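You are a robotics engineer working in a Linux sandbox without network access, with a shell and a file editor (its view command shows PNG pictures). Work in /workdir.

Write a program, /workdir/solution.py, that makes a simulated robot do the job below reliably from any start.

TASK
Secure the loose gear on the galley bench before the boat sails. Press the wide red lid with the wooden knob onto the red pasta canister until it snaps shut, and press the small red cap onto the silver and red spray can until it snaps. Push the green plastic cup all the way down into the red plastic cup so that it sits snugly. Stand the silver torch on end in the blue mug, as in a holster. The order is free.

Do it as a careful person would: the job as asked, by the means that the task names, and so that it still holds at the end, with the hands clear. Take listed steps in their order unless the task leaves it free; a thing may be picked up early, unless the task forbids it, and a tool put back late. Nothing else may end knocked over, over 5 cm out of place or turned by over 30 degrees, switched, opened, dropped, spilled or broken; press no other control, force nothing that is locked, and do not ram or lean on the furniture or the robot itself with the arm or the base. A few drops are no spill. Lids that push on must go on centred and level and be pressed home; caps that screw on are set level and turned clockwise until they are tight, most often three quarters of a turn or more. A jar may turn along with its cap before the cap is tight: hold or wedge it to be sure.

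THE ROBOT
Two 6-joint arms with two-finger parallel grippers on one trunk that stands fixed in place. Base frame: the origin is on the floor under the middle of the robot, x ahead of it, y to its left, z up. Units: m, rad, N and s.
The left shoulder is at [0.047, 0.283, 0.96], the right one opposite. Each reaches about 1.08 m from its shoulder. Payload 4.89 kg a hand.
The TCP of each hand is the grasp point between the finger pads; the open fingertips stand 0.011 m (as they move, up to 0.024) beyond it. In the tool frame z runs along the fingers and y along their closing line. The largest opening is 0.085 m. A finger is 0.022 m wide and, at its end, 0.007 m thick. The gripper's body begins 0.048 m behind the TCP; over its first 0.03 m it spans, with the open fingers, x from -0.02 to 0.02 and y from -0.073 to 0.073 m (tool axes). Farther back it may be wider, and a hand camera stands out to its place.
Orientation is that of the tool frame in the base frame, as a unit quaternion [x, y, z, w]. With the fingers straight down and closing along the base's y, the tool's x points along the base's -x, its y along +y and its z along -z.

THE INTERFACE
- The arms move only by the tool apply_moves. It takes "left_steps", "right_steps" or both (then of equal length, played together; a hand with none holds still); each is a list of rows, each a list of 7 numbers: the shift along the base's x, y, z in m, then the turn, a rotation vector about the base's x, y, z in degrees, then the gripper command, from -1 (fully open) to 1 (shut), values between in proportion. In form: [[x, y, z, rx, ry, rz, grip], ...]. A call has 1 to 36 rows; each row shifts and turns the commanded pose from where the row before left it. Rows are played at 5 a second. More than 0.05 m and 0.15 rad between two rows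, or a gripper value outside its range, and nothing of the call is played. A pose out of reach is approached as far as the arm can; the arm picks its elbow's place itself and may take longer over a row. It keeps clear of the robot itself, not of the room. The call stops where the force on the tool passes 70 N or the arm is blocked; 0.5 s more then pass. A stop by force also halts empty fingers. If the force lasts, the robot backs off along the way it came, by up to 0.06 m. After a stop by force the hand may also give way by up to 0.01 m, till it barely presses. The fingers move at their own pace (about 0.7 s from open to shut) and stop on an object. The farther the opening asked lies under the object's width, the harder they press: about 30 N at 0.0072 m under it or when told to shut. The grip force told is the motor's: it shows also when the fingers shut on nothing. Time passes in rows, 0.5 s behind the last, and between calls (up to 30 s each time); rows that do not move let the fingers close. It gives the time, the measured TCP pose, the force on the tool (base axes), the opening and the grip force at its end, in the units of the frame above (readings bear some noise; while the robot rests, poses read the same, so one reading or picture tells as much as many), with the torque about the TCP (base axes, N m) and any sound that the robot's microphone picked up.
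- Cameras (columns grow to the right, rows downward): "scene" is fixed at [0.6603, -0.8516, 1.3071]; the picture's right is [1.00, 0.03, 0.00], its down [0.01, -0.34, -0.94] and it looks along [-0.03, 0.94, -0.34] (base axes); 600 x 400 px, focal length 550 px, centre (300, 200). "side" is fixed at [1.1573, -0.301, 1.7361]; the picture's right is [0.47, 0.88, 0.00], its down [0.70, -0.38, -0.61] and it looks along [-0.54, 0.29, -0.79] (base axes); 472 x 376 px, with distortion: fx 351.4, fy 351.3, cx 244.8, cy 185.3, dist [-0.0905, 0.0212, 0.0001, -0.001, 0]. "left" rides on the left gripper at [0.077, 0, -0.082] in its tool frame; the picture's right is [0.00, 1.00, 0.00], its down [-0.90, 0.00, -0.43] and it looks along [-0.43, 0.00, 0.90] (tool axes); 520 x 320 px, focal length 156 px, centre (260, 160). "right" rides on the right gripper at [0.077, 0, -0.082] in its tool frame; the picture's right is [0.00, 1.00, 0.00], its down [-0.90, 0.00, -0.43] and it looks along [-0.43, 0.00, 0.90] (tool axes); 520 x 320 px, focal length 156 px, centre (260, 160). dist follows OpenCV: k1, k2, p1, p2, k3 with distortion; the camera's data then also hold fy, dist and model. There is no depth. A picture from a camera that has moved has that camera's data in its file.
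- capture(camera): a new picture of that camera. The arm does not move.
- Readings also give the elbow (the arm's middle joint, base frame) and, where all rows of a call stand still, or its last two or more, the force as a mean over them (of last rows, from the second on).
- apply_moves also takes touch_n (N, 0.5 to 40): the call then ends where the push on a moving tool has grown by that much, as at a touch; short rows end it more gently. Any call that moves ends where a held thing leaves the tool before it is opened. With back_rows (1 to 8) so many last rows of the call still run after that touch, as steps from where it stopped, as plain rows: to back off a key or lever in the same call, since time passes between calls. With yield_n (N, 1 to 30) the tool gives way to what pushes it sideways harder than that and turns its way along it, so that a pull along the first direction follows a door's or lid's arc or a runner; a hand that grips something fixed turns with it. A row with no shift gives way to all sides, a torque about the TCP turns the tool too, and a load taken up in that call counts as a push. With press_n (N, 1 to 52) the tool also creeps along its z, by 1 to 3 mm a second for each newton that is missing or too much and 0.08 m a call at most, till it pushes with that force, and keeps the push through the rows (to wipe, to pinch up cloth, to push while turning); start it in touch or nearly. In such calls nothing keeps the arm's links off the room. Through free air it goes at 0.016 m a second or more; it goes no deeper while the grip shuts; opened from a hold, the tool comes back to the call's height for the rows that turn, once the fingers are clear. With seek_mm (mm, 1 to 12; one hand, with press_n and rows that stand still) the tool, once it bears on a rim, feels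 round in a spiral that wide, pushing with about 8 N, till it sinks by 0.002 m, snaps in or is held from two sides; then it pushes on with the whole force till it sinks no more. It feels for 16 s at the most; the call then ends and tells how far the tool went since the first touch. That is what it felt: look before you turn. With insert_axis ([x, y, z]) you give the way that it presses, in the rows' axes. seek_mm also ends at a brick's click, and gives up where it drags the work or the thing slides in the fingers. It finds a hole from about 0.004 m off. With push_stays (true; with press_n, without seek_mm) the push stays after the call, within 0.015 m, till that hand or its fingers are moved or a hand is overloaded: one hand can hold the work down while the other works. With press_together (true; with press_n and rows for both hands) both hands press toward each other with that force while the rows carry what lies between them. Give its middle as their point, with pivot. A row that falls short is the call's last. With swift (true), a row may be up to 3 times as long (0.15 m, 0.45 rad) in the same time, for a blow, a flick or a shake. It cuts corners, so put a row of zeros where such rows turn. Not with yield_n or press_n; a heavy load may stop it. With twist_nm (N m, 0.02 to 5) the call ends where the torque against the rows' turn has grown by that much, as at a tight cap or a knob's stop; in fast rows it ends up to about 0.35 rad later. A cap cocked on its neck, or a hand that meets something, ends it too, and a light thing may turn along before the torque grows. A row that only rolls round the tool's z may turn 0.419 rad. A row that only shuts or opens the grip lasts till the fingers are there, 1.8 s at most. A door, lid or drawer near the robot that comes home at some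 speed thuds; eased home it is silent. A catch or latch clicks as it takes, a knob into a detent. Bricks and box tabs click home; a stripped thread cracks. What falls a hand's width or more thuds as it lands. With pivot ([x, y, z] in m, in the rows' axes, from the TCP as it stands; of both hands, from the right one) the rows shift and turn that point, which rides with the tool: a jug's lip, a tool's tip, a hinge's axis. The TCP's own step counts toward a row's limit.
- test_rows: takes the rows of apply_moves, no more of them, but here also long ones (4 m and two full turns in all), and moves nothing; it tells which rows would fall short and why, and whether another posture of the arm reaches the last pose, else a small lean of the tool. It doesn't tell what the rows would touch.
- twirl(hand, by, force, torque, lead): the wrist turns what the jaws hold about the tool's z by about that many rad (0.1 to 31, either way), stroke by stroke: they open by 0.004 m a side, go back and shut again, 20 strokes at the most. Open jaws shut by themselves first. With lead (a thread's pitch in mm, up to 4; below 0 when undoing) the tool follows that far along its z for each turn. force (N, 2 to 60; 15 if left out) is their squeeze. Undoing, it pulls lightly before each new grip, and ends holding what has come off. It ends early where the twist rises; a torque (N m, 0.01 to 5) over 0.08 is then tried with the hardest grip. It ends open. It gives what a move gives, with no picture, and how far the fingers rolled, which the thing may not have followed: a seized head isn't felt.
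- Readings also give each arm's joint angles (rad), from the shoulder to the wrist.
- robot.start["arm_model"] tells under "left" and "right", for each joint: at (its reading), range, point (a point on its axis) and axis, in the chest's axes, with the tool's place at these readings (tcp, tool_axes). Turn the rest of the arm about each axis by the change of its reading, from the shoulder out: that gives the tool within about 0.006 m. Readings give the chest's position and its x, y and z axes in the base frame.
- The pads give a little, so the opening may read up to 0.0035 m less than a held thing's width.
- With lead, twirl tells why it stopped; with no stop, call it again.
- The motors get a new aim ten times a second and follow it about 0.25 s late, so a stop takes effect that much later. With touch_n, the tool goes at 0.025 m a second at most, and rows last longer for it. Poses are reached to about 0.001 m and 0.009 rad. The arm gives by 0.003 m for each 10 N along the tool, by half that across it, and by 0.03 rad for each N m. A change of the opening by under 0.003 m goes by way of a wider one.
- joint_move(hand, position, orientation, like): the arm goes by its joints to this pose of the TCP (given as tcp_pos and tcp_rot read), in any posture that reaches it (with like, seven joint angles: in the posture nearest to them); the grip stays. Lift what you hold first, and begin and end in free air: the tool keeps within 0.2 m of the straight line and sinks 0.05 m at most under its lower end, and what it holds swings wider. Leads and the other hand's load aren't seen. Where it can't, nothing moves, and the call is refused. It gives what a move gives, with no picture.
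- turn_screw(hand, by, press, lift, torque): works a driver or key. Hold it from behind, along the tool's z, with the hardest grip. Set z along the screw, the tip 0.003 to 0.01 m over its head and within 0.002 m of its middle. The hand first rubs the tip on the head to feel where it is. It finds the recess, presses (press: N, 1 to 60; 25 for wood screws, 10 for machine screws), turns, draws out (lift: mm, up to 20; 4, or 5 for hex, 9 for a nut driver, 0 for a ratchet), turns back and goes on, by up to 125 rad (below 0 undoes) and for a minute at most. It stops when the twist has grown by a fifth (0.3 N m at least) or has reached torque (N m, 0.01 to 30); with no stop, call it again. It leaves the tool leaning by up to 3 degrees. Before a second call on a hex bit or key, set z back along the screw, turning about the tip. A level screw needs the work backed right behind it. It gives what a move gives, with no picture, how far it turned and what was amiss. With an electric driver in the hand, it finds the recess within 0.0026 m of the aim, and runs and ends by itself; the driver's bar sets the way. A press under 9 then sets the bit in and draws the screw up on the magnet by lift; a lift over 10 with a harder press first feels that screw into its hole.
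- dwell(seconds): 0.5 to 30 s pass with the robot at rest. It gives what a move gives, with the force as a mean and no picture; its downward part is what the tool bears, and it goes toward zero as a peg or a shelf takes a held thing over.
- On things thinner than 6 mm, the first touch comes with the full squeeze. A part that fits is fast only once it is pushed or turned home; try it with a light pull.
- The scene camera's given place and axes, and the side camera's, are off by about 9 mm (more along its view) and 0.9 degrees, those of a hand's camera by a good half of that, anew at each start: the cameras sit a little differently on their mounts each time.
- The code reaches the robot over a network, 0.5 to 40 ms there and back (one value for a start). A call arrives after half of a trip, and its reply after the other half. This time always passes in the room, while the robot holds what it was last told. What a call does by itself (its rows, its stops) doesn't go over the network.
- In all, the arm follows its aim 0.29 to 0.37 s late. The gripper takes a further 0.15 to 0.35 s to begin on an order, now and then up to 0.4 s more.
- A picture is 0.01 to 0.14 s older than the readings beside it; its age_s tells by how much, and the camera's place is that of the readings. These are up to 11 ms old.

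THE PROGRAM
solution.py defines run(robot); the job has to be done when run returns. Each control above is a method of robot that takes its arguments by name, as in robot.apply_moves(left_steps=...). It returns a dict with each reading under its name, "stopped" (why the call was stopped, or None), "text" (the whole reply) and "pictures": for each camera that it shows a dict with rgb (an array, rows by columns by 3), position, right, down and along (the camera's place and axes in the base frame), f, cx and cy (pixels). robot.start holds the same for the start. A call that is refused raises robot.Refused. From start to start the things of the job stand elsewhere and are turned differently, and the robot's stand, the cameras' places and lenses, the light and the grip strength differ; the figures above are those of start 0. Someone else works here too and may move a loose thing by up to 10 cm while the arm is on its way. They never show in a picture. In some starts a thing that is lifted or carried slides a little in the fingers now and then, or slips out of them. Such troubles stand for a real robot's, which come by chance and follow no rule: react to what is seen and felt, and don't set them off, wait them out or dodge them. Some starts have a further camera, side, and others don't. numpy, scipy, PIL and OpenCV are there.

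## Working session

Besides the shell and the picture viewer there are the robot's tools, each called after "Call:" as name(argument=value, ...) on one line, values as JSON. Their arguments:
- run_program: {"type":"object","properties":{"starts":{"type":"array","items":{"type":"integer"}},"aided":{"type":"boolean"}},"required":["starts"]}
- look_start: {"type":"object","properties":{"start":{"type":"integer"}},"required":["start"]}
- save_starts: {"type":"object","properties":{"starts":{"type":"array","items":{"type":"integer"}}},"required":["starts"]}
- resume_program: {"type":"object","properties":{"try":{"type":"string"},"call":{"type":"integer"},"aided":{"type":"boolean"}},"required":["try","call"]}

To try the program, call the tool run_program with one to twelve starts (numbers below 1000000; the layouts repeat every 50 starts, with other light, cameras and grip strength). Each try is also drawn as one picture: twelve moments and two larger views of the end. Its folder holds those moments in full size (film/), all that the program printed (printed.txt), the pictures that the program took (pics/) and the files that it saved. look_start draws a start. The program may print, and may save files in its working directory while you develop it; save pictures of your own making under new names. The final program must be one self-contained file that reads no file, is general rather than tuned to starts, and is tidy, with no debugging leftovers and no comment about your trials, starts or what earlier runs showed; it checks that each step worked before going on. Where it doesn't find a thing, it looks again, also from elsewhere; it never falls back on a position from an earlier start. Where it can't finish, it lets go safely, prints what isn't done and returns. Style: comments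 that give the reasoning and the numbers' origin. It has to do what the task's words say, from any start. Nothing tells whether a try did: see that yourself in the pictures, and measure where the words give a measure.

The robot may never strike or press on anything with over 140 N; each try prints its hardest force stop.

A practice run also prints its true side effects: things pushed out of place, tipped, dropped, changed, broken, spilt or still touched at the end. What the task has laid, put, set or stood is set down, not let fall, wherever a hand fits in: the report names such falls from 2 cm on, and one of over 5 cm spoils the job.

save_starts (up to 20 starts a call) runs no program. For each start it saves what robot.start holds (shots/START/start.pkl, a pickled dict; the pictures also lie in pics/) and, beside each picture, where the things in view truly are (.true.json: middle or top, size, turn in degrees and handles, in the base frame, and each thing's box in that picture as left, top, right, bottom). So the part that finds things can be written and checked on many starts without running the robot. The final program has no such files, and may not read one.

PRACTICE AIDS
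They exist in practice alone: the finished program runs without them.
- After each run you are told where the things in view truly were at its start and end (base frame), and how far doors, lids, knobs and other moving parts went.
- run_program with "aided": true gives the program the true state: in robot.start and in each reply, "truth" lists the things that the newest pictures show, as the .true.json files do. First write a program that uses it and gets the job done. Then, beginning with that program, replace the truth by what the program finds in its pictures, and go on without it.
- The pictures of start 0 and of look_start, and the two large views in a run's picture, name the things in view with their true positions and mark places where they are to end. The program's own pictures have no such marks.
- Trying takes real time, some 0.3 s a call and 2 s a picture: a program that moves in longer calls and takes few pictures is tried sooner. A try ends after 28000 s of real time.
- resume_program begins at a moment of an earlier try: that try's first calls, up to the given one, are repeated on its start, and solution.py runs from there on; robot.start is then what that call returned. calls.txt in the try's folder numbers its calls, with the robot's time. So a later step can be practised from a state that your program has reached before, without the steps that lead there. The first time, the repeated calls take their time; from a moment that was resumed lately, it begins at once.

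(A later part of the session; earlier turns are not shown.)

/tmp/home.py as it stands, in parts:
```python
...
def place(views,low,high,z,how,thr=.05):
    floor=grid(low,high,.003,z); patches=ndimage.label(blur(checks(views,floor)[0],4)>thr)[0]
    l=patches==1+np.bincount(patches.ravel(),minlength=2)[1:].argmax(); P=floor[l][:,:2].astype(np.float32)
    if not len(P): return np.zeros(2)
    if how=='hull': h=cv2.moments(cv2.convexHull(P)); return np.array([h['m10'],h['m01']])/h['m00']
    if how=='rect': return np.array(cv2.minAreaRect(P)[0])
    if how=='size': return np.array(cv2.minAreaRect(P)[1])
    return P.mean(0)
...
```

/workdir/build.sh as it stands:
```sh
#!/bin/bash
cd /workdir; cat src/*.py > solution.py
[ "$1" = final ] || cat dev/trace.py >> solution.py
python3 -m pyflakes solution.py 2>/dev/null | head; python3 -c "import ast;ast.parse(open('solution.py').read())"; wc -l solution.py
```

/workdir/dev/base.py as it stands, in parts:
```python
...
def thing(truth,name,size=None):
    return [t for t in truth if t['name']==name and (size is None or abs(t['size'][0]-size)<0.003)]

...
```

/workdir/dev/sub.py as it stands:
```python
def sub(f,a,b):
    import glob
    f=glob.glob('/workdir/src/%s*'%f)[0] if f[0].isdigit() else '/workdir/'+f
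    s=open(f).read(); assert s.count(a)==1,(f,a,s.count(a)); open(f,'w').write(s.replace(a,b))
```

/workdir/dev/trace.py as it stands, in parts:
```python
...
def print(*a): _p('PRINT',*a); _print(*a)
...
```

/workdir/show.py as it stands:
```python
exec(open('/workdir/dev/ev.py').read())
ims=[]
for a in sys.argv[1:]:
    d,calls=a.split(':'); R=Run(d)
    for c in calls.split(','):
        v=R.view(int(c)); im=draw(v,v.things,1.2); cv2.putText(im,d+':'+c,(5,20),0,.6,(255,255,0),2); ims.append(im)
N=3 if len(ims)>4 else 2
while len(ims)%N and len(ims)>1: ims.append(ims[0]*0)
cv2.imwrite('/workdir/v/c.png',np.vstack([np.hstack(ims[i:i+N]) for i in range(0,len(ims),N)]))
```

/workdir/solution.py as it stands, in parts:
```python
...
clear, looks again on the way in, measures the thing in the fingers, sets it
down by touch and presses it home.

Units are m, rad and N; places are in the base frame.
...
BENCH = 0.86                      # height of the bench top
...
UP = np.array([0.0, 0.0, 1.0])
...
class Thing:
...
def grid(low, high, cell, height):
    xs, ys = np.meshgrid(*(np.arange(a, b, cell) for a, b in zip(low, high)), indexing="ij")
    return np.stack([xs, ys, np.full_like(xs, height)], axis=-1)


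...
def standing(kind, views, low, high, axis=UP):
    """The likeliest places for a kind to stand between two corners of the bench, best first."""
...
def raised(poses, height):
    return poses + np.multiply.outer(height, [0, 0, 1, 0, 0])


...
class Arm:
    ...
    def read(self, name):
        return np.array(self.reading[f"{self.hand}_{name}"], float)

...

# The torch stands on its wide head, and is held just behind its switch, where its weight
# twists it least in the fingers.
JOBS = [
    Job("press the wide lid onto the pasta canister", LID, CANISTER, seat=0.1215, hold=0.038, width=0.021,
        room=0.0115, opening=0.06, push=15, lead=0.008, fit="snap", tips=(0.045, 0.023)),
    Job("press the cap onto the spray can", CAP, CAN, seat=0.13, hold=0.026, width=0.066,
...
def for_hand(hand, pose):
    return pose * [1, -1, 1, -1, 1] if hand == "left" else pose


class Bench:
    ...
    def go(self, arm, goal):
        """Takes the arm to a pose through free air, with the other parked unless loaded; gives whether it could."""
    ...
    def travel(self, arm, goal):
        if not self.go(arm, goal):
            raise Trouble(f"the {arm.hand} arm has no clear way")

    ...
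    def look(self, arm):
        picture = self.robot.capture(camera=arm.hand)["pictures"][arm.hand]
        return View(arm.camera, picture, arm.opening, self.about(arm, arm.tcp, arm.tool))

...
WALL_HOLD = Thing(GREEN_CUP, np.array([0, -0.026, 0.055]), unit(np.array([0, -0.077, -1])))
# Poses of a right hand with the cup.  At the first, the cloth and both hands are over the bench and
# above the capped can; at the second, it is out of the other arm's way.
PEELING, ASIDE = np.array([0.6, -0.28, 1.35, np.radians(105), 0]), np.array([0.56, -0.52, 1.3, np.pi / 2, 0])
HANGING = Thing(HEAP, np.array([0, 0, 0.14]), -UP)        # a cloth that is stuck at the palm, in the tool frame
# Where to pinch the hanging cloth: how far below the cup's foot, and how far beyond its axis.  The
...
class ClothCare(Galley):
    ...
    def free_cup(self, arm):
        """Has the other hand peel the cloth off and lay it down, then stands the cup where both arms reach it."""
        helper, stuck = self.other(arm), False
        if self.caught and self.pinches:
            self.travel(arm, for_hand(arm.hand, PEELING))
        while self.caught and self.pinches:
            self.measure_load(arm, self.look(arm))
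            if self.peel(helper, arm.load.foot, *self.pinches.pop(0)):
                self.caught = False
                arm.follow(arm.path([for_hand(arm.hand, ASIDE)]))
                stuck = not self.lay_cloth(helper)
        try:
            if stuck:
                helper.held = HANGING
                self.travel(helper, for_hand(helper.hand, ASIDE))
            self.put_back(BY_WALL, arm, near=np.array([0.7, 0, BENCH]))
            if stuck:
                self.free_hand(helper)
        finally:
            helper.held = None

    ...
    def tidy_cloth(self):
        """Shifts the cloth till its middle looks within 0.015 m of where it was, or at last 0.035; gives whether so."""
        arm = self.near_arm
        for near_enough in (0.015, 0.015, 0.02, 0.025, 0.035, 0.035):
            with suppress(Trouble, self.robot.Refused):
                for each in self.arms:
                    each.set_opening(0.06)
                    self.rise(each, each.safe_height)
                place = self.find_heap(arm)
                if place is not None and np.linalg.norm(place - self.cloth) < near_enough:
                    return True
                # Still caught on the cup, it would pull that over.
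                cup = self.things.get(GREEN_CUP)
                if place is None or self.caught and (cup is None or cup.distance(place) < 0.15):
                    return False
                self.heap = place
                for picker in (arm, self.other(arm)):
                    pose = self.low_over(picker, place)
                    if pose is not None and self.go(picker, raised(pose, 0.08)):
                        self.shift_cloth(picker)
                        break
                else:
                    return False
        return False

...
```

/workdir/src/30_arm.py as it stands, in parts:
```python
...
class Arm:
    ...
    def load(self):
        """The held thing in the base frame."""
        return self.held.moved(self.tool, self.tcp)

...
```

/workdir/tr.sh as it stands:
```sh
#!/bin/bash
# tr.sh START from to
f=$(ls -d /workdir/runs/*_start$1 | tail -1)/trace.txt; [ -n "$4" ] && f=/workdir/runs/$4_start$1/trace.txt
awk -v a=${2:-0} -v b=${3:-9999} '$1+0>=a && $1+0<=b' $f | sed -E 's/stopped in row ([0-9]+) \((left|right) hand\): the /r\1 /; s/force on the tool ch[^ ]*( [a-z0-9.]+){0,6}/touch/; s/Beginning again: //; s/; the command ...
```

```bash
cd /workdir; for s in 272 287; do ./tr.sh $s 0 175 075 | grep -E " load " | cut -c1-170; echo; done; cat exp.sh; python3 - <<'E'
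import pickle,numpy as np
np.set_printoptions(precision=3,suppress=True,linewidth=200)
L=pickle.load(open('/workdir/runs/075_start287/log.pkl','rb'))[0]
print(np.array(L[148][1]['left_steps'])); print(L[148][2]['text'])
E
```

```text
 32 85.8 load lid at [590 -410 906] err [0.5 0.3 -0.3] tilt 0.0/0 held [-0.3 0 50.4] seen [0.2 0.8 -1.9] 0.95 [] w 0.0212
 34 90.3 load lid at [778 -114 1052] err [0.5 -0.6 -0.6] tilt 0.3/0 held [-0.3 0 50.4] seen [0.4 1 -2 ] 0.94 [] w 0.0212
 36 93.3 load lid at [780 -293 1041] err [0.5 0.6 -0.5] tilt 0.3/0 held [-0.3 0 50.4] seen [0.2 0.3 -2.7] 0.91 [] w 0.0212
 58 133.7 load cap at [609 330 908] err [-0.9 0.7 -0.1] tilt 0.1/0 held [0.3 0 25.9] seen [0.4 -0.9 -1.1] 1.00 [] w 0.0647
 60 137.9 load cap at [503 247 1069] err [-0.2 -0.4 -4.1] tilt 0.1/2 held [0.3 0 25.9] seen [-0.4 -0.7 -2.9] 0.94 [] w 0.0647
 96 215.4 load torch at [546 -88 943] err [3.8 2 0.5] tilt 91.1/0 held [-98.2 0.4 -36.1] seen [0 0 -0] 0.95 [] w 0.0295
 98 222.4 load torch at [660 -10 938] err [-0 -4.4 0.4] tilt 93.5/2 held [-98.2 0.4 -36.1] seen [-0 0.2 -0.5] 0.94 [] w 0.0295
100 224.6 load torch at [660 -10 904] err [0.1 -4.1 -0.1] tilt 93.5/2 held [-98.2 0.4 -36.1] seen [0.2 0.5 -1.3] 0.97 [] w 0.0295
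114 254.0 load torch at [661 -2 937] err [-0.1 2.5 -4.8] tilt 94.8/1 held [87.8 0.2 72.3] seen [0 0 0] 0.92 [] w 0.0301
116 259.7 load torch at [653 -321 1092] err [-0.3 0.4 3.2] tilt 2.4/95 held [87.5 0.2 71.7] seen [-0 -0 0] 0.94 [] w 0.0301
118 262.7 load torch at [498 -244 1080] err [0.2 -3.2 3.4] tilt 3.6/93 held [87.7 0.8 72.1] seen [0 0 0] 0.98 [] w 0.0301
139 305.8 load green cup at [840 210 934] err [-0.1 -0.3 -1 ] tilt 0.3/1 held [24.4 -0 88.9] seen [0.1 -1 -1.7] 0.99 [] w 0.0732
157 341.9 load green cup at [572 288 1344] err [0.9 0.1 5.8] tilt 5.1/5 held [0 -26 55] seen [-0 0.2 3.6] 0.92 [] w 0.0055

 32 87.6 load lid at [590 -411 906] err [-0.3 0.4 -0.7] tilt 0.4/1 held [1 -0 50.6] seen [-0 -0.1 -1.3] 0.95 [] w 0.0206
 34 91.2 load lid at [732 -450 1052] err [0.1 0.3 0.1] tilt 0.5/0 held [1 -0 50.6] seen [-0.3 -0.2 -1.9] 0.95 [] w 0.0206
 36 94.3 load lid at [735 -269 1041] err [-0 0.2 -0.2] tilt 0.2/0 held [1 -0 50.6] seen [0.2 0.1 -2 ] 0.92 [] w 0.0206
 60 139.7 load cap at [610 330 909] err [0.3 -0.4 0.6] tilt 0.2/1 held [0.5 -0 26.4] seen [-0.5 -0.1 -0.4] 1.00 [] w 0.0661
 62 145.0 load cap at [702 18 1069] err [0.1 0 -0.9] tilt 0.3/0 held [0.5 -0 26.4] seen [-0.7 -0.2 -1.5] 1.00 [] w 0.0656
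 86 194.7 load torch at [527 126 932] err [-1.4 -1.5 -9.1] tilt 97.7/0 held [96.1 -0.7 61.2] seen [0 0 0] 0.59 [0.59 0.63] w 0.0297
 88 201.7 load torch at [647 -361 1093] err [-1.5 0.8 3.8] tilt 5.4/98 held [94.7 -0.2 60.3] seen [0 0 -0] 0.62 [0.52 0.62] w 0.0297
 90 204.9 load torch at [559 -216 1077] err [-2.8 4.6 2.2] tilt 1.2/93 held [97.3 -0.3 63.2] seen [0 0 -0] 0.67 [0.67 0.73] w 0.0297
113 251.7 load green cup at [790 229 934] err [1.5 -0.3 -1.2] tilt 0.0/0 held [24 -0 88.8] seen [0.4 -0.1 -2 ] 0.99 [] w 0.0731
131 286.6 load green cup at [572 289 1338] err [0.9 0.8 0.4] tilt 6.0/5 held [2.1 -25 59.6] seen [0 -0 -0] 0.46 [0.31 0.46] w 0.0059

#!/bin/bash
cd /workdir; cat src/*.py dev/shim.py - > solution.py
[[ 0.     0.     0.007  0.005 -0.333  0.     1.   ]
 [ 0.     0.     0.015  0.     0.     0.     1.   ]
 [ 0.     0.     0.007  0.     0.     0.     1.   ]
 [ 0.004 -0.012 -0.002  0.007  0.     1.476  1.   ]
 [ 0.007 -0.024 -0.003  0.014  0.001  2.996  1.   ]
 [ 0.011 -0.035 -0.005  0.02   0.003  4.472  1.   ]
 [ 0.011 -0.035 -0.005  0.02   0.004  4.472  1.   ]
 [ 0.011 -0.035 -0.005  0.02   0.006  4.472  1.   ]
 [ 0.011 -0.035 -0.005  0.019  0.007  4.472  1.   ]
 [ 0.011 -0.035 -0.005  0.019  0.009  4.472  1.   ]
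 [ 0.011 -0.035 -0.005  0.018  0.01   4.472  1.   ]
 [ 0.011 -0.035 -0.005  0.017  0.012  4.472  1.   ]
 [ 0.011 -0.035 -0.005  0.016  0.013  4.472  1.   ]
 [ 0.011 -0.035 -0.005  0.015  0.014  4.472  1.   ]
 [ 0.007 -0.024 -0.003  0.009  0.01   2.996  1.   ]
 [ 0.004 -0.012 -0.002  0.004  0.005  1.476  1.   ]
 [ 0.     0.    -0.012  0.     0.     0.     1.   ]
 [ 0.     0.    -0.025  0.     0.     0.     1.   ]
 [ 0.     0.    -0.037  0.     0.     0.     1.   ]
 [ 0.     0.    -0.037  0.     0.     0.     1.   ]
 [ 0.     0.    -0.037  0.     0.     0.     1.   ]
 [ 0.     0.    -0.037  0.     0.     0.     1.   ]
 [ 0.     0.    -0.037  0.     0.     0.     1.   ]
 [ 0.     0.    -0.037  0.     0.     0.     1.   ]
 [ 0.     0.    -0.025  0.     0.     0.     1.   ]
 [ 0.     0.    -0.012  0.     0.     0.     1.   ]
 [ 0.     0.     0.     0.     0.     0.     1.   ]]
clock: 358.1
left_tcp_pos: [0.6662, 0.1621, 1.2812]
left_tcp_rot: [0.38, 0.925, 0.0, 0.008]
left_wrist_force: [-0.2, 0.8, 0.1]
left_ft_torque: [-0.08, -0.03, -0.01]
left_gripper_width: 0.0003
left_grasp_force: 28.3
left_joint angles: [0.195, 0.478, 0.0, 0.602, 1.096, 1.567, -0.583]
left_elbow: [0.2483, 0.3735, 1.3359]
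right_tcp_pos: [0.3793, -0.5483, 1.2519]
right_tcp_rot: [-0.002, 1.0, -0.001, -0.001]
right_wrist_force: [-0.4, -0.7, -0.4]
right_ft_torque: [-0.05, -0.07, -0.01]
right_gripper_width: 0.0595
right_grasp_force: 0.0
right_joint angles: [-0.778, -0.36, 0.0, 1.578, 1.216, 1.574, -0.782]
right_elbow: [-0.0425, -0.3116, 1.3584]
left joints allow a turn about the tool's z of: [2.443, -3.491]
chest position: [-0.0003, -0.0, 0.9599]
chest axes: [[1.0, -0.0006, 0.0005], [0.0006, 1.0, -0.0004], [-0.0005, 0.0004, 1.0]]
heard: thud, thud
stopped in row 16 (left hand): the held thing left the tool; the commanded pose is now the measured one
```

```bash
cd /workdir; cat dev/shim.py | head -30; ./exp.sh <<'E'
def run(robot):
    rows=[[0,0,.007,0,-.333,0,1],[0,0,.015,0,0,0,1],[0,0,.007,0,0,0,1],[.004,-.012,-.002,0,0,1.476,1],[.007,-.024,-.003,0,0,3,1]]+[[.011,-.035,-.005,0,0,4.472,1]]*9+[[.007,-.024,-.003,0,0,3,1],[.004,-.012,-.002,0,0,1.476,1]]
    def show(r): print(r['clock'],r['left_tcp_pos'],r['left_gripper_width'],r['left_grasp_force'],r.get('heard'),r['stopped'])
    robot.capture(camera='left')
    for row in rows:
        r=robot.apply_moves(left_steps=[row]); show(r)
        if r['stopped'] or r['left_gripper_width']<0.002: break
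    robot.capture(camera='left')
E
```

```text
# ======== experiment ========
np.set_printoptions(precision=3,suppress=True,linewidth=200)
class Shim:
    def __init__(s,robot):
        s.r=robot; s.Refused=robot.Refused; s.start=dict(robot.dwell(seconds=0.5)); s.start['pictures']={h:robot.capture(camera=h)['pictures'][h] for h in HANDS}
    def __getattr__(s,n): return getattr(s.r,n)
IMS=[]; CL=[None]
def shot(robot,cam,tag,crop=(slice(0,260),slice(90,430))):
    r=robot.capture(camera=cam); im=r['pictures'][cam]['rgb'][crop][:,:,::-1].copy(); im=cv2.resize(im,(340,260))
    cv2.putText(im,tag,(3,15),0,.5,(0,0,255),2); IMS.append(im)
    L=IMS+[im*0]*(-len(IMS)%4); cv2.imwrite('m.png',np.vstack([np.hstack(L[i:i+4]) for i in range(0,len(L),4)])); return r.get('truth')
def balls_of(arm,poses,opening):
    b=np.vstack([HAND_BALLS,finger_balls(opening)]); _,w=posture(arm.hand,poses)
    c=np.concatenate([w,poses[:,None,:3]+b[:,:3]@tool_axes(poses).transpose(0,2,1)],axis=1)
    return c,np.append([WRIST_RADIUS]*w.shape[1],b[:,3])
def pin_pose(R,L,spot,things,op=0.0):
    poses=np.array([(*spot,BENCH,y,l) for y,l in product(YAWS,LEANS)]); T=tool_axes(poses)
    poses[:,:3]-=finger_reach(op)*T[...,2]+0.011*np.sign(poses[:,4:].round(3))*T[...,0]
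    cost=0
    for lift in (0,.05):
        P=raised(poses,lift); cost=cost+strain(R.hand,P,op,things,CL[0])
        c,r=balls_of(R,P,op)
        for up in (0,.05):
            c2,r2=balls_of(L,raised(L.pose,up)[None],L.opening)
            gap=(np.linalg.norm(c[:,:,None]-c2[0],axis=-1)-r[:,None]-r2).min(axis=(1,2))
            cost=cost+np.where(gap>.005,3*ramp(gap,.05,0)**2,np.inf)
    cost+=.5*poses[:,4]**2
    i=cost.argmin(); return poses[i],cost[i]
def std(k,x,y): return Thing(k,np.array([x,y,BENCH]),UP)
```

Call:
resume_program(try="075_start287", call=147, aided=true)

```text
start 287: the program ran to its end; ended at 364 s after 12 calls; force stops 0; side effects: dish cloth was pushed out of place; picture: runs/076_start287/film.png
truly, at the start (base frame, m): canister middle [0.734, -0.27, 0.927], turned 46.0 degrees; penetrating oil can middle [0.701, 0.018, 0.941], turned -75.0 degrees; plastic cup middle [0.788, 0.23, 0.911], turned 99.0 degrees; spare beaker top [0.741, -0.136, 0.864], turned -176.0 degrees; torch middle [0.528, 0.126, 0.882], turned -8.0 degrees; mug blue top [0.561, -0.218, 0.864], turned -127.0 degrees; enamel mug middle [0.552, -0.23, 0.9], turned -127.0 degrees; lid middle [0.59, -0.41, 0.882], turned -90.0 degrees; plastic cup middle [0.741, -0.136, 0.91], turned -176.0 degrees; lid middle [0.61, 0.33, 0.883], turned -90.0 degrees
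truly, at the end (base frame, m): canister middle [0.734, -0.27, 0.927], turned 46.0 degrees; penetrating oil can middle [0.701, 0.018, 0.941], turned -75.0 degrees; plastic cup middle [0.645, 1.043, 0.186], turned -72.0 degrees; spare beaker top [0.741, -0.136, 0.864], turned -176.0 degrees; torch middle [0.559, -0.218, 0.946], turned 114.0 degrees; mug blue top [0.561, -0.218, 0.864], turned -127.0 degrees; lid middle [0.701, 0.018, 1.013], turned -126.0 degrees
truly, parts that move: top drawer unit drawer slides from 0 (shut) to 475 (open) mm: 0 at the start, 0 to 0 on the way, 0 at the end; spray bottle trigger turns from 0 (shut) to 20 (open) degrees: -0 at the start, -0 to -0 on the way, -0 at the end; kitchen scale tare button slides from 0 (shut) to 2 (open) mm: -0 at the start, -0 to -0 on the way, -0 at the end; second drawer unit drawer slides from 0 (shut) to 475 (open) mm: 0 at the start, 0 to 0 on the way, 0 at the end; third drawer unit drawer slides from 0 (shut) to 475 (open) mm: 0 at the start, 0 to 0 on the way, 0 at the end
355.3 [0.5588, 0.5172, 1.3071] 0.0067 34.2 None None
356.2 [0.559, 0.5175, 1.3222] 0.0067 34.4 None None
357.1 [0.5592, 0.5174, 1.3294] 0.0067 34.4 None None
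358.0 [0.5629, 0.5046, 1.3279] 0.0067 33.6 None None
358.9 [0.5703, 0.4808, 1.3244] 0.0067 33.8 None None
359.9 [0.5801, 0.446, 1.3189] 0.0067 34.2 None None
360.8 [0.5914, 0.4098, 1.314] 0.0067 33.7 None None
361.7 [0.6018, 0.3734, 1.3095] 0.0067 33.8 None None
362.6 [0.6126, 0.3393, 1.305] 0.0057 0.1 None None
363.9 [0.6241, 0.3044, 1.2996] 0.0 28.2 thud, thud, thud stopped in row 1 (left hand): the held thing left the tool; the commanded pose is now the measured one
```

```bash
cd /workdir; ./build.sh; ./tr.sh 287 148 215 075 | cut -c1-170; ./tr.sh 272 174 210 075 | cut -c1-170; python3 - <<'E'
import pickle
for s,a,b in ((287,148,215),(272,174,206)):
    L=pickle.load(open('/workdir/runs/075_start%d/log.pkl'%s,'rb'))[0]
    print([i for i,e in enumerate(L) if e[0]=='capture' and a<i<b])
E
python3 show.py 075_start287:183,185,203 075_start272:180,182,184
```

```text
1814 solution.py
148 358.1 move left None z 1.2812 F [-0.2, 0.8, 0.1] w 0.0003 thud, thud r16 held thing left the tool;
148 358.1 PRINT the left hand lost its hold.
179 434.5 find green cup at [704 429 892] err [1.2 0.4 -0.6] tilt 85.4/85 [-0 -1 0.1] 0.72
179 434.5 find green cup at [705 423 892] err [1.6 -6.5 -0.6] tilt 85.4/85 [-0.2 1 0.1] 0.47
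179 434.5 TAKE green cup left [704.1 387.5 895.7] [-90.2 -45 ]
183 456.9 confirm green cup at [704 429 892] err [0.7 0.2 -0.6] tilt 85.4/85 n 152 sup 0.93
185 460.3 confirm green cup at [704 429 892] err [0.6 0.2 -0.6] tilt 85.4/85 n 153 sup 0.89
186 461.7 move left 4 z 0.9668 F [-0.8, -0.3, 0.5] w 0.0854 r2 touch 
186 461.7 PRINT the left arm was stopped: r2 touch
189 466.2 TAKE green cup left [703.3 387.4 895.7] [89.6 37.5]
193 482.6 confirm green cup at [704 429 892] err [0.8 0.4 -0.6] tilt 85.4/85 n 164 sup 0.91
195 486.0 confirm green cup at [704 430 892] err [0.8 0.5 -0.6] tilt 85.4/85 n 147 sup 0.92
196 487.6 move left 4 z 0.9612 F [-2.5, -0.8, 0.0] w 0.0854 r2 touch 
196 487.6 PRINT the left arm was stopped: r2 touch
199 492.1 TAKE green cup left [703.4 387.7 895.7] [-90.5 -60 ]
203 508.7 confirm green cup at [704 430 892] err [0.8 0.5 -0.6] tilt 85.4/85 n 156 sup 0.93
204 512.1 move left 4 z 0.9758 F [1.0, -1.2, -0.9] w 0.0854 r5 touch 
204 512.1 PRINT the left arm was stopped: r5 touch
207 516.7 TAKE green cup left [703.4 387.6 895.7] [-90.5 -22.5]
210 527.1 confirm green cup at [704 429 892] err [0.7 0.5 -0.6] tilt 85.4/85 n 120 sup 0.93
212 530.6 confirm green cup at [704 429 892] err [0.7 0.5 -0.6] tilt 85.4/85 n 118 sup 0.94
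213 532.4 move left 4 z 0.9554 F [-1.4, 0.1, 0.0] w 0.0854 r2 touch 
213 532.4 PRINT the left arm was stopped: r2 touch
174 411.0 move left None z 1.1414 F [-0.7, 0.2, -0.3] w 0.0003 thud r17 held thing left the tool;
174 411.0 PRINT the left hand lost its hold.
205 486.3 PRINT the green cup is not to be seen.
[154, 156, 158, 160, 162, 164, 166, 168, 171, 173, 175, 177, 179, 183, 185, 193, 195, 203, 210, 212]
[180, 182, 184, 186, 188, 190, 192, 194, 197, 199, 201, 203, 205]
```

View /workdir/v/c.png

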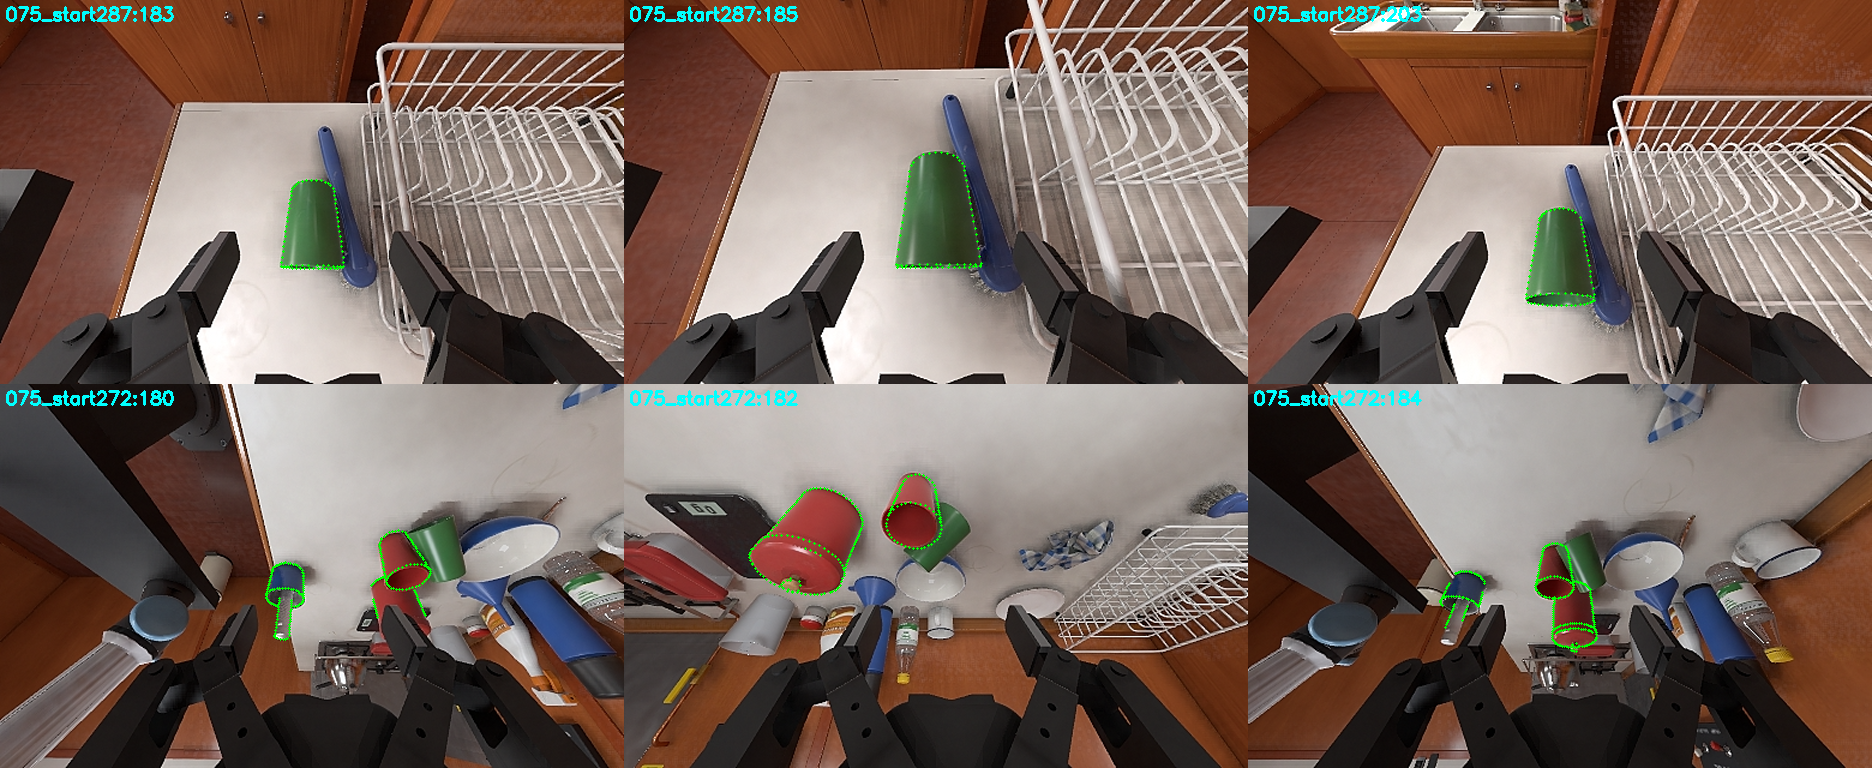

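```bash
cd /workdir; cat > /tmp/e.py <<'E'
exec(open('/workdir/dev/sub.py').read())
sub('70','''# Poses of a right hand with the cup.  At the first, the cloth and both hands are over the bench and
# above the capped can; at the second, it is out of the other arm's way.
PEELING, ASIDE = np.array([0.6, -0.28, 1.35, np.radians(105), 0]), np.array([0.56, -0.52, 1.3, np.pi / 2, 0])
''','''# Poses of a right hand with the cup.  At the first, the cloth and both hands are over the bench and
# above the capped can; at the second, the bare cup is just above that and out of the other arm's way.
PEELING, ASIDE = np.array([0.6, -0.28, 1.35, np.radians(105), 0]), np.array([0.63, -0.5, 1.13, np.pi / 2, 0])
''')
sub('70','''                self.travel(helper, for_hand(helper.hand, ASIDE))
''','''                self.travel(helper, for_hand(helper.hand, raised(ASIDE, 0.17)))
            if not self.caught:       # a cup that is carried low doesn't bounce far if it slips
                self.go(arm, for_hand(arm.hand, raised(ASIDE, -0.14)))
''')
sub('70','''"""Shifts the cloth till its middle looks within 0.015 m of where it was, or at last 0.035; gives whether so."""''',
'''"""Shifts the cloth till its middle is back in place; gives whether it is.

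        A heap's true middle can be 0.02 m from where it looks to be, so the bound begins tight and ends at 0.03.
        """''')
sub('70','(0.015, 0.015, 0.02, 0.025, 0.035, 0.035)','(0.008, 0.012, 0.015, 0.02, 0.03, 0.03)')
sub('00','''down by touch and presses it home.
''','''down by touch and presses it home.  A step that goes amiss is begun again from a
fresh look.  Should the dish cloth come up with the green cup, the other hand
peels it off and it is laid back in its place.
''')
sub('40','''# The torch stands on its wide head, and is held just behind its switch, where its weight
# twists it least in the fingers.
''','''# The torch stands on its wide head, and is held just behind its switch, where its weight
# twists it least in the fingers.  The cups come last: the green one may bring the dish cloth
# along, and by then nothing loose is left for that to sweep off.  The seats follow from the
# profiles; the pushes are somewhat over what it takes to snap or to seat each thing.
''')
E
python3 /tmp/e.py; ./build.sh final; awk 'length>120{print FILENAME": "FNR}' solution.py; python3 -m pycodestyle --max-line-length=120 solution.py 2>&1 | head; grep -n -B3 -A1 "^# -----" solution.py | grep -c "" ; grep -n -B3 "^# -----" solution.py | cut -c1-80; sed -n 200,272p src/20_vision.py
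```

```text
1722 solution.py
python3.13: No module named pycodestyle
53
53-    return np.arctan2(v[1], v[0])
54-
55-
56:# ---------------------------------------------------------------- the things
--
181-    return which[kept], z[kept, 0], points[kept], normals[kept]
182-
183-
184:# ---------------------------------------------------------------- pictures
--
310-    return image[row, column]
311-
312-
313:# ---------------------------------------------------------------- fitting o
--
381-    return [(thing, good[owner == k].sum() / max(np.sum(owner == k), 30)) fo
382-
383-
384:# ---------------------------------------------------------------- searching
--
587-        return BENCH + pick(self.heights.T, (points[..., :2] - self.LOW) / s
588-
589-
590:# ---------------------------------------------------------------- the arms
--
789-        self.send(np.zeros((1, 6)))           # such a row lasts till the fi
790-
791-
792:# ---------------------------------------------------------------- choosing 
--
931-    return poses
932-
933-
934:# ---------------------------------------------------------------- finding o
--
1145-                    yield thing
1146-
1147-
1148:# ---------------------------------------------------------------- the work
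--
1478-        return False
1479-
1480-
1481:# ---------------------------------------------------------------- the dish

# ---------------------------------------------------------------- searching

def likeness(kind, feet, axes, views, slack, masked=True):
    """For each placement, how well the pictures show the kind there, up to 1.

    An edge runs along the outline and, where the thing is painted, its colour lies inside
    and not outside.  slack is how many pixels the outline may be off.
    """
    gap = 0.003 * slack ** 1.5
    total, count = np.zeros((2, len(feet)))
    for view in views:
        near = np.nonzero(view.sees(feet + kind.height / 2 * axes))[0]
        clear = view.clear(view.others(kind) if masked else ())
        which, heights, _, pixels, out = view.trace(kind, feet[near], axes[near], gap, clear)
        doubled = np.c_[out[:, 0] ** 2 - out[:, 1] ** 2, 2 * out[:, 0] * out[:, 1]]
        edge = dot(pick(blur(view.grain, slack / 2), pixels), doubled)
        colour = blur(view.colours[kind.colour], slack / 2)
        contrast = pick(colour, pixels - slack * out) * (1 - pick(colour, pixels + (slack + 1) * out))
        total += np.bincount(near[which], np.where(heights < kind.painted, contrast * (1 + edge) / 2, edge), len(feet))
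        count += np.bincount(near[which], minlength=len(feet))
    return total / (count + 0.1 / gap)      # 0.1 m of outline in doubt: a glimpse can't be sure


def grid(low, high, cell, height):
    xs, ys = np.meshgrid(*(np.arange(a, b, cell) for a, b in zip(low, high)), indexing="ij")
    return np.stack([xs, ys, np.full_like(xs, height)], axis=-1)


def peaks(places, scores, count, apart):
    """The indices of the best scores whose places lie that far apart."""
    best, scores = [], scores.copy()
    while len(best) < count and scores.max(initial=0) > 0:
        best.append(scores.argmax())
        scores[np.linalg.norm(places - places[best[-1]], axis=1) < apart] = 0
    return best


def standing(kind, views, low, high, axis=UP):
    """The likeliest places for a kind to stand between two corners of the bench, best first."""
    places = grid(low, high, 0.016, BENCH + kind.height * (axis[2] < 0)).reshape(-1, 3)
    around = np.array(list(product((-1, 0, 1), (-1, 0, 1), [0])))
    for slack, count, apart, step in ((4, 40, 0.02, 0.008), (3, 20, 0.02, 0.004), (2, 4, 0.04, 0)):
        scores = likeness(kind, places, np.tile(axis, (len(places), 1)), views, slack)
        feet = places[peaks(places, scores, count, apart)]
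        places = (feet[:, None] + step * around).reshape(-1, 3)
    return [Thing(kind, foot, axis) for foot in feet]


def lying(kind, views, low, high):
    """The likeliest ways for a kind to lie between two corners of the bench.

    A lying thing is low, so the pictures agree on it in a plan at the height of its axis.
    There it is a patch of its colour that ends on all sides, unlike the rack or the cloth.
    """
    cell, margin = 0.004, 0.12
    points = grid(np.subtract(low, margin), np.add(high, margin), cell, BENCH + 0.9 * kind.radius)
    total, weight = np.zeros((2, *points.shape[:2]))
    for view in views:
        pixels, rays = view.project(points), points - view.eye
        seen = pick(view.clear(view.others(kind)), pixels) * view.sees(points) / dot(rays, rays)
        total, weight = total + seen * pick(view.colours[kind.colour], pixels), weight + seen
    plan, known = total / np.maximum(weight, 1e-6), (weight > 0).astype(float)

    def mean(window):
        sums, counts = (cv2.filter2D(image, -1, window.astype(float)) for image in (plan, known))
        return sums / np.maximum(counts, 0.7 * window.sum())

    offsets = grid([-margin] * 2, [margin + cell / 2] * 2, cell, 0)
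    yaws, scores = np.radians(np.arange(0, 180, 7.5)), []
    for yaw in yaws:
        along, across = offsets @ level(yaw), offsets @ level(yaw + np.pi / 2)
        beyond, beside = np.abs(along) - kind.height / 2, np.abs(across) - kind.r.mean()
```

```bash
cd /workdir; grep -n "standing" solution.py; python3 - <<'E'
exec(open('/workdir/dev/sub.py').read())
sub('20','def standing(kind, views, low, high, axis=UP):','def standing(kind, views, low, high):')
sub('20','grid(low, high, 0.016, BENCH + kind.height * (axis[2] < 0))','grid(low, high, 0.016, BENCH)')
sub('20','np.tile(axis, (len(places), 1))','np.tile(UP, (len(places), 1))')
sub('20','return [Thing(kind, foot, axis) for foot in feet]','return [Thing(kind, foot, UP) for foot in feet]')
E
./build.sh final; python3 - <<'E'
import ast,re
src=open('/workdir/solution.py').read(); t=ast.parse(src)
names=[n.name for n in ast.walk(t) if isinstance(n,(ast.FunctionDef,ast.ClassDef))]+[x.id for n in t.body if isinstance(n,ast.Assign) for tt in n.targets for x in ast.walk(tt) if isinstance(x,ast.Name)]
print([n for n in set(names) if len(re.findall(r'\b'+n+r'\b',src))<2])
print(re.findall(r'truth|open\(|pickle|trial|earlier run',src))
E
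cp -r src /tmp/src_final1; md5sum solution.py
```

```text
421:def standing(kind, views, low, high, axis=UP):
1046:        guesses = [thing for kind in painted for thing in standing(kind, views, *WHOLE_BENCH)[:1]]
1061:        ways = [lying, standing] if kind is TORCH else [standing, lying]
1562:        """The easiest pose with the standing cup's wall between the near arm's fingers, or None."""
1722 solution.py
[]
[]
722e12e655b71993e3afe3dd28135a4a  solution.py
```

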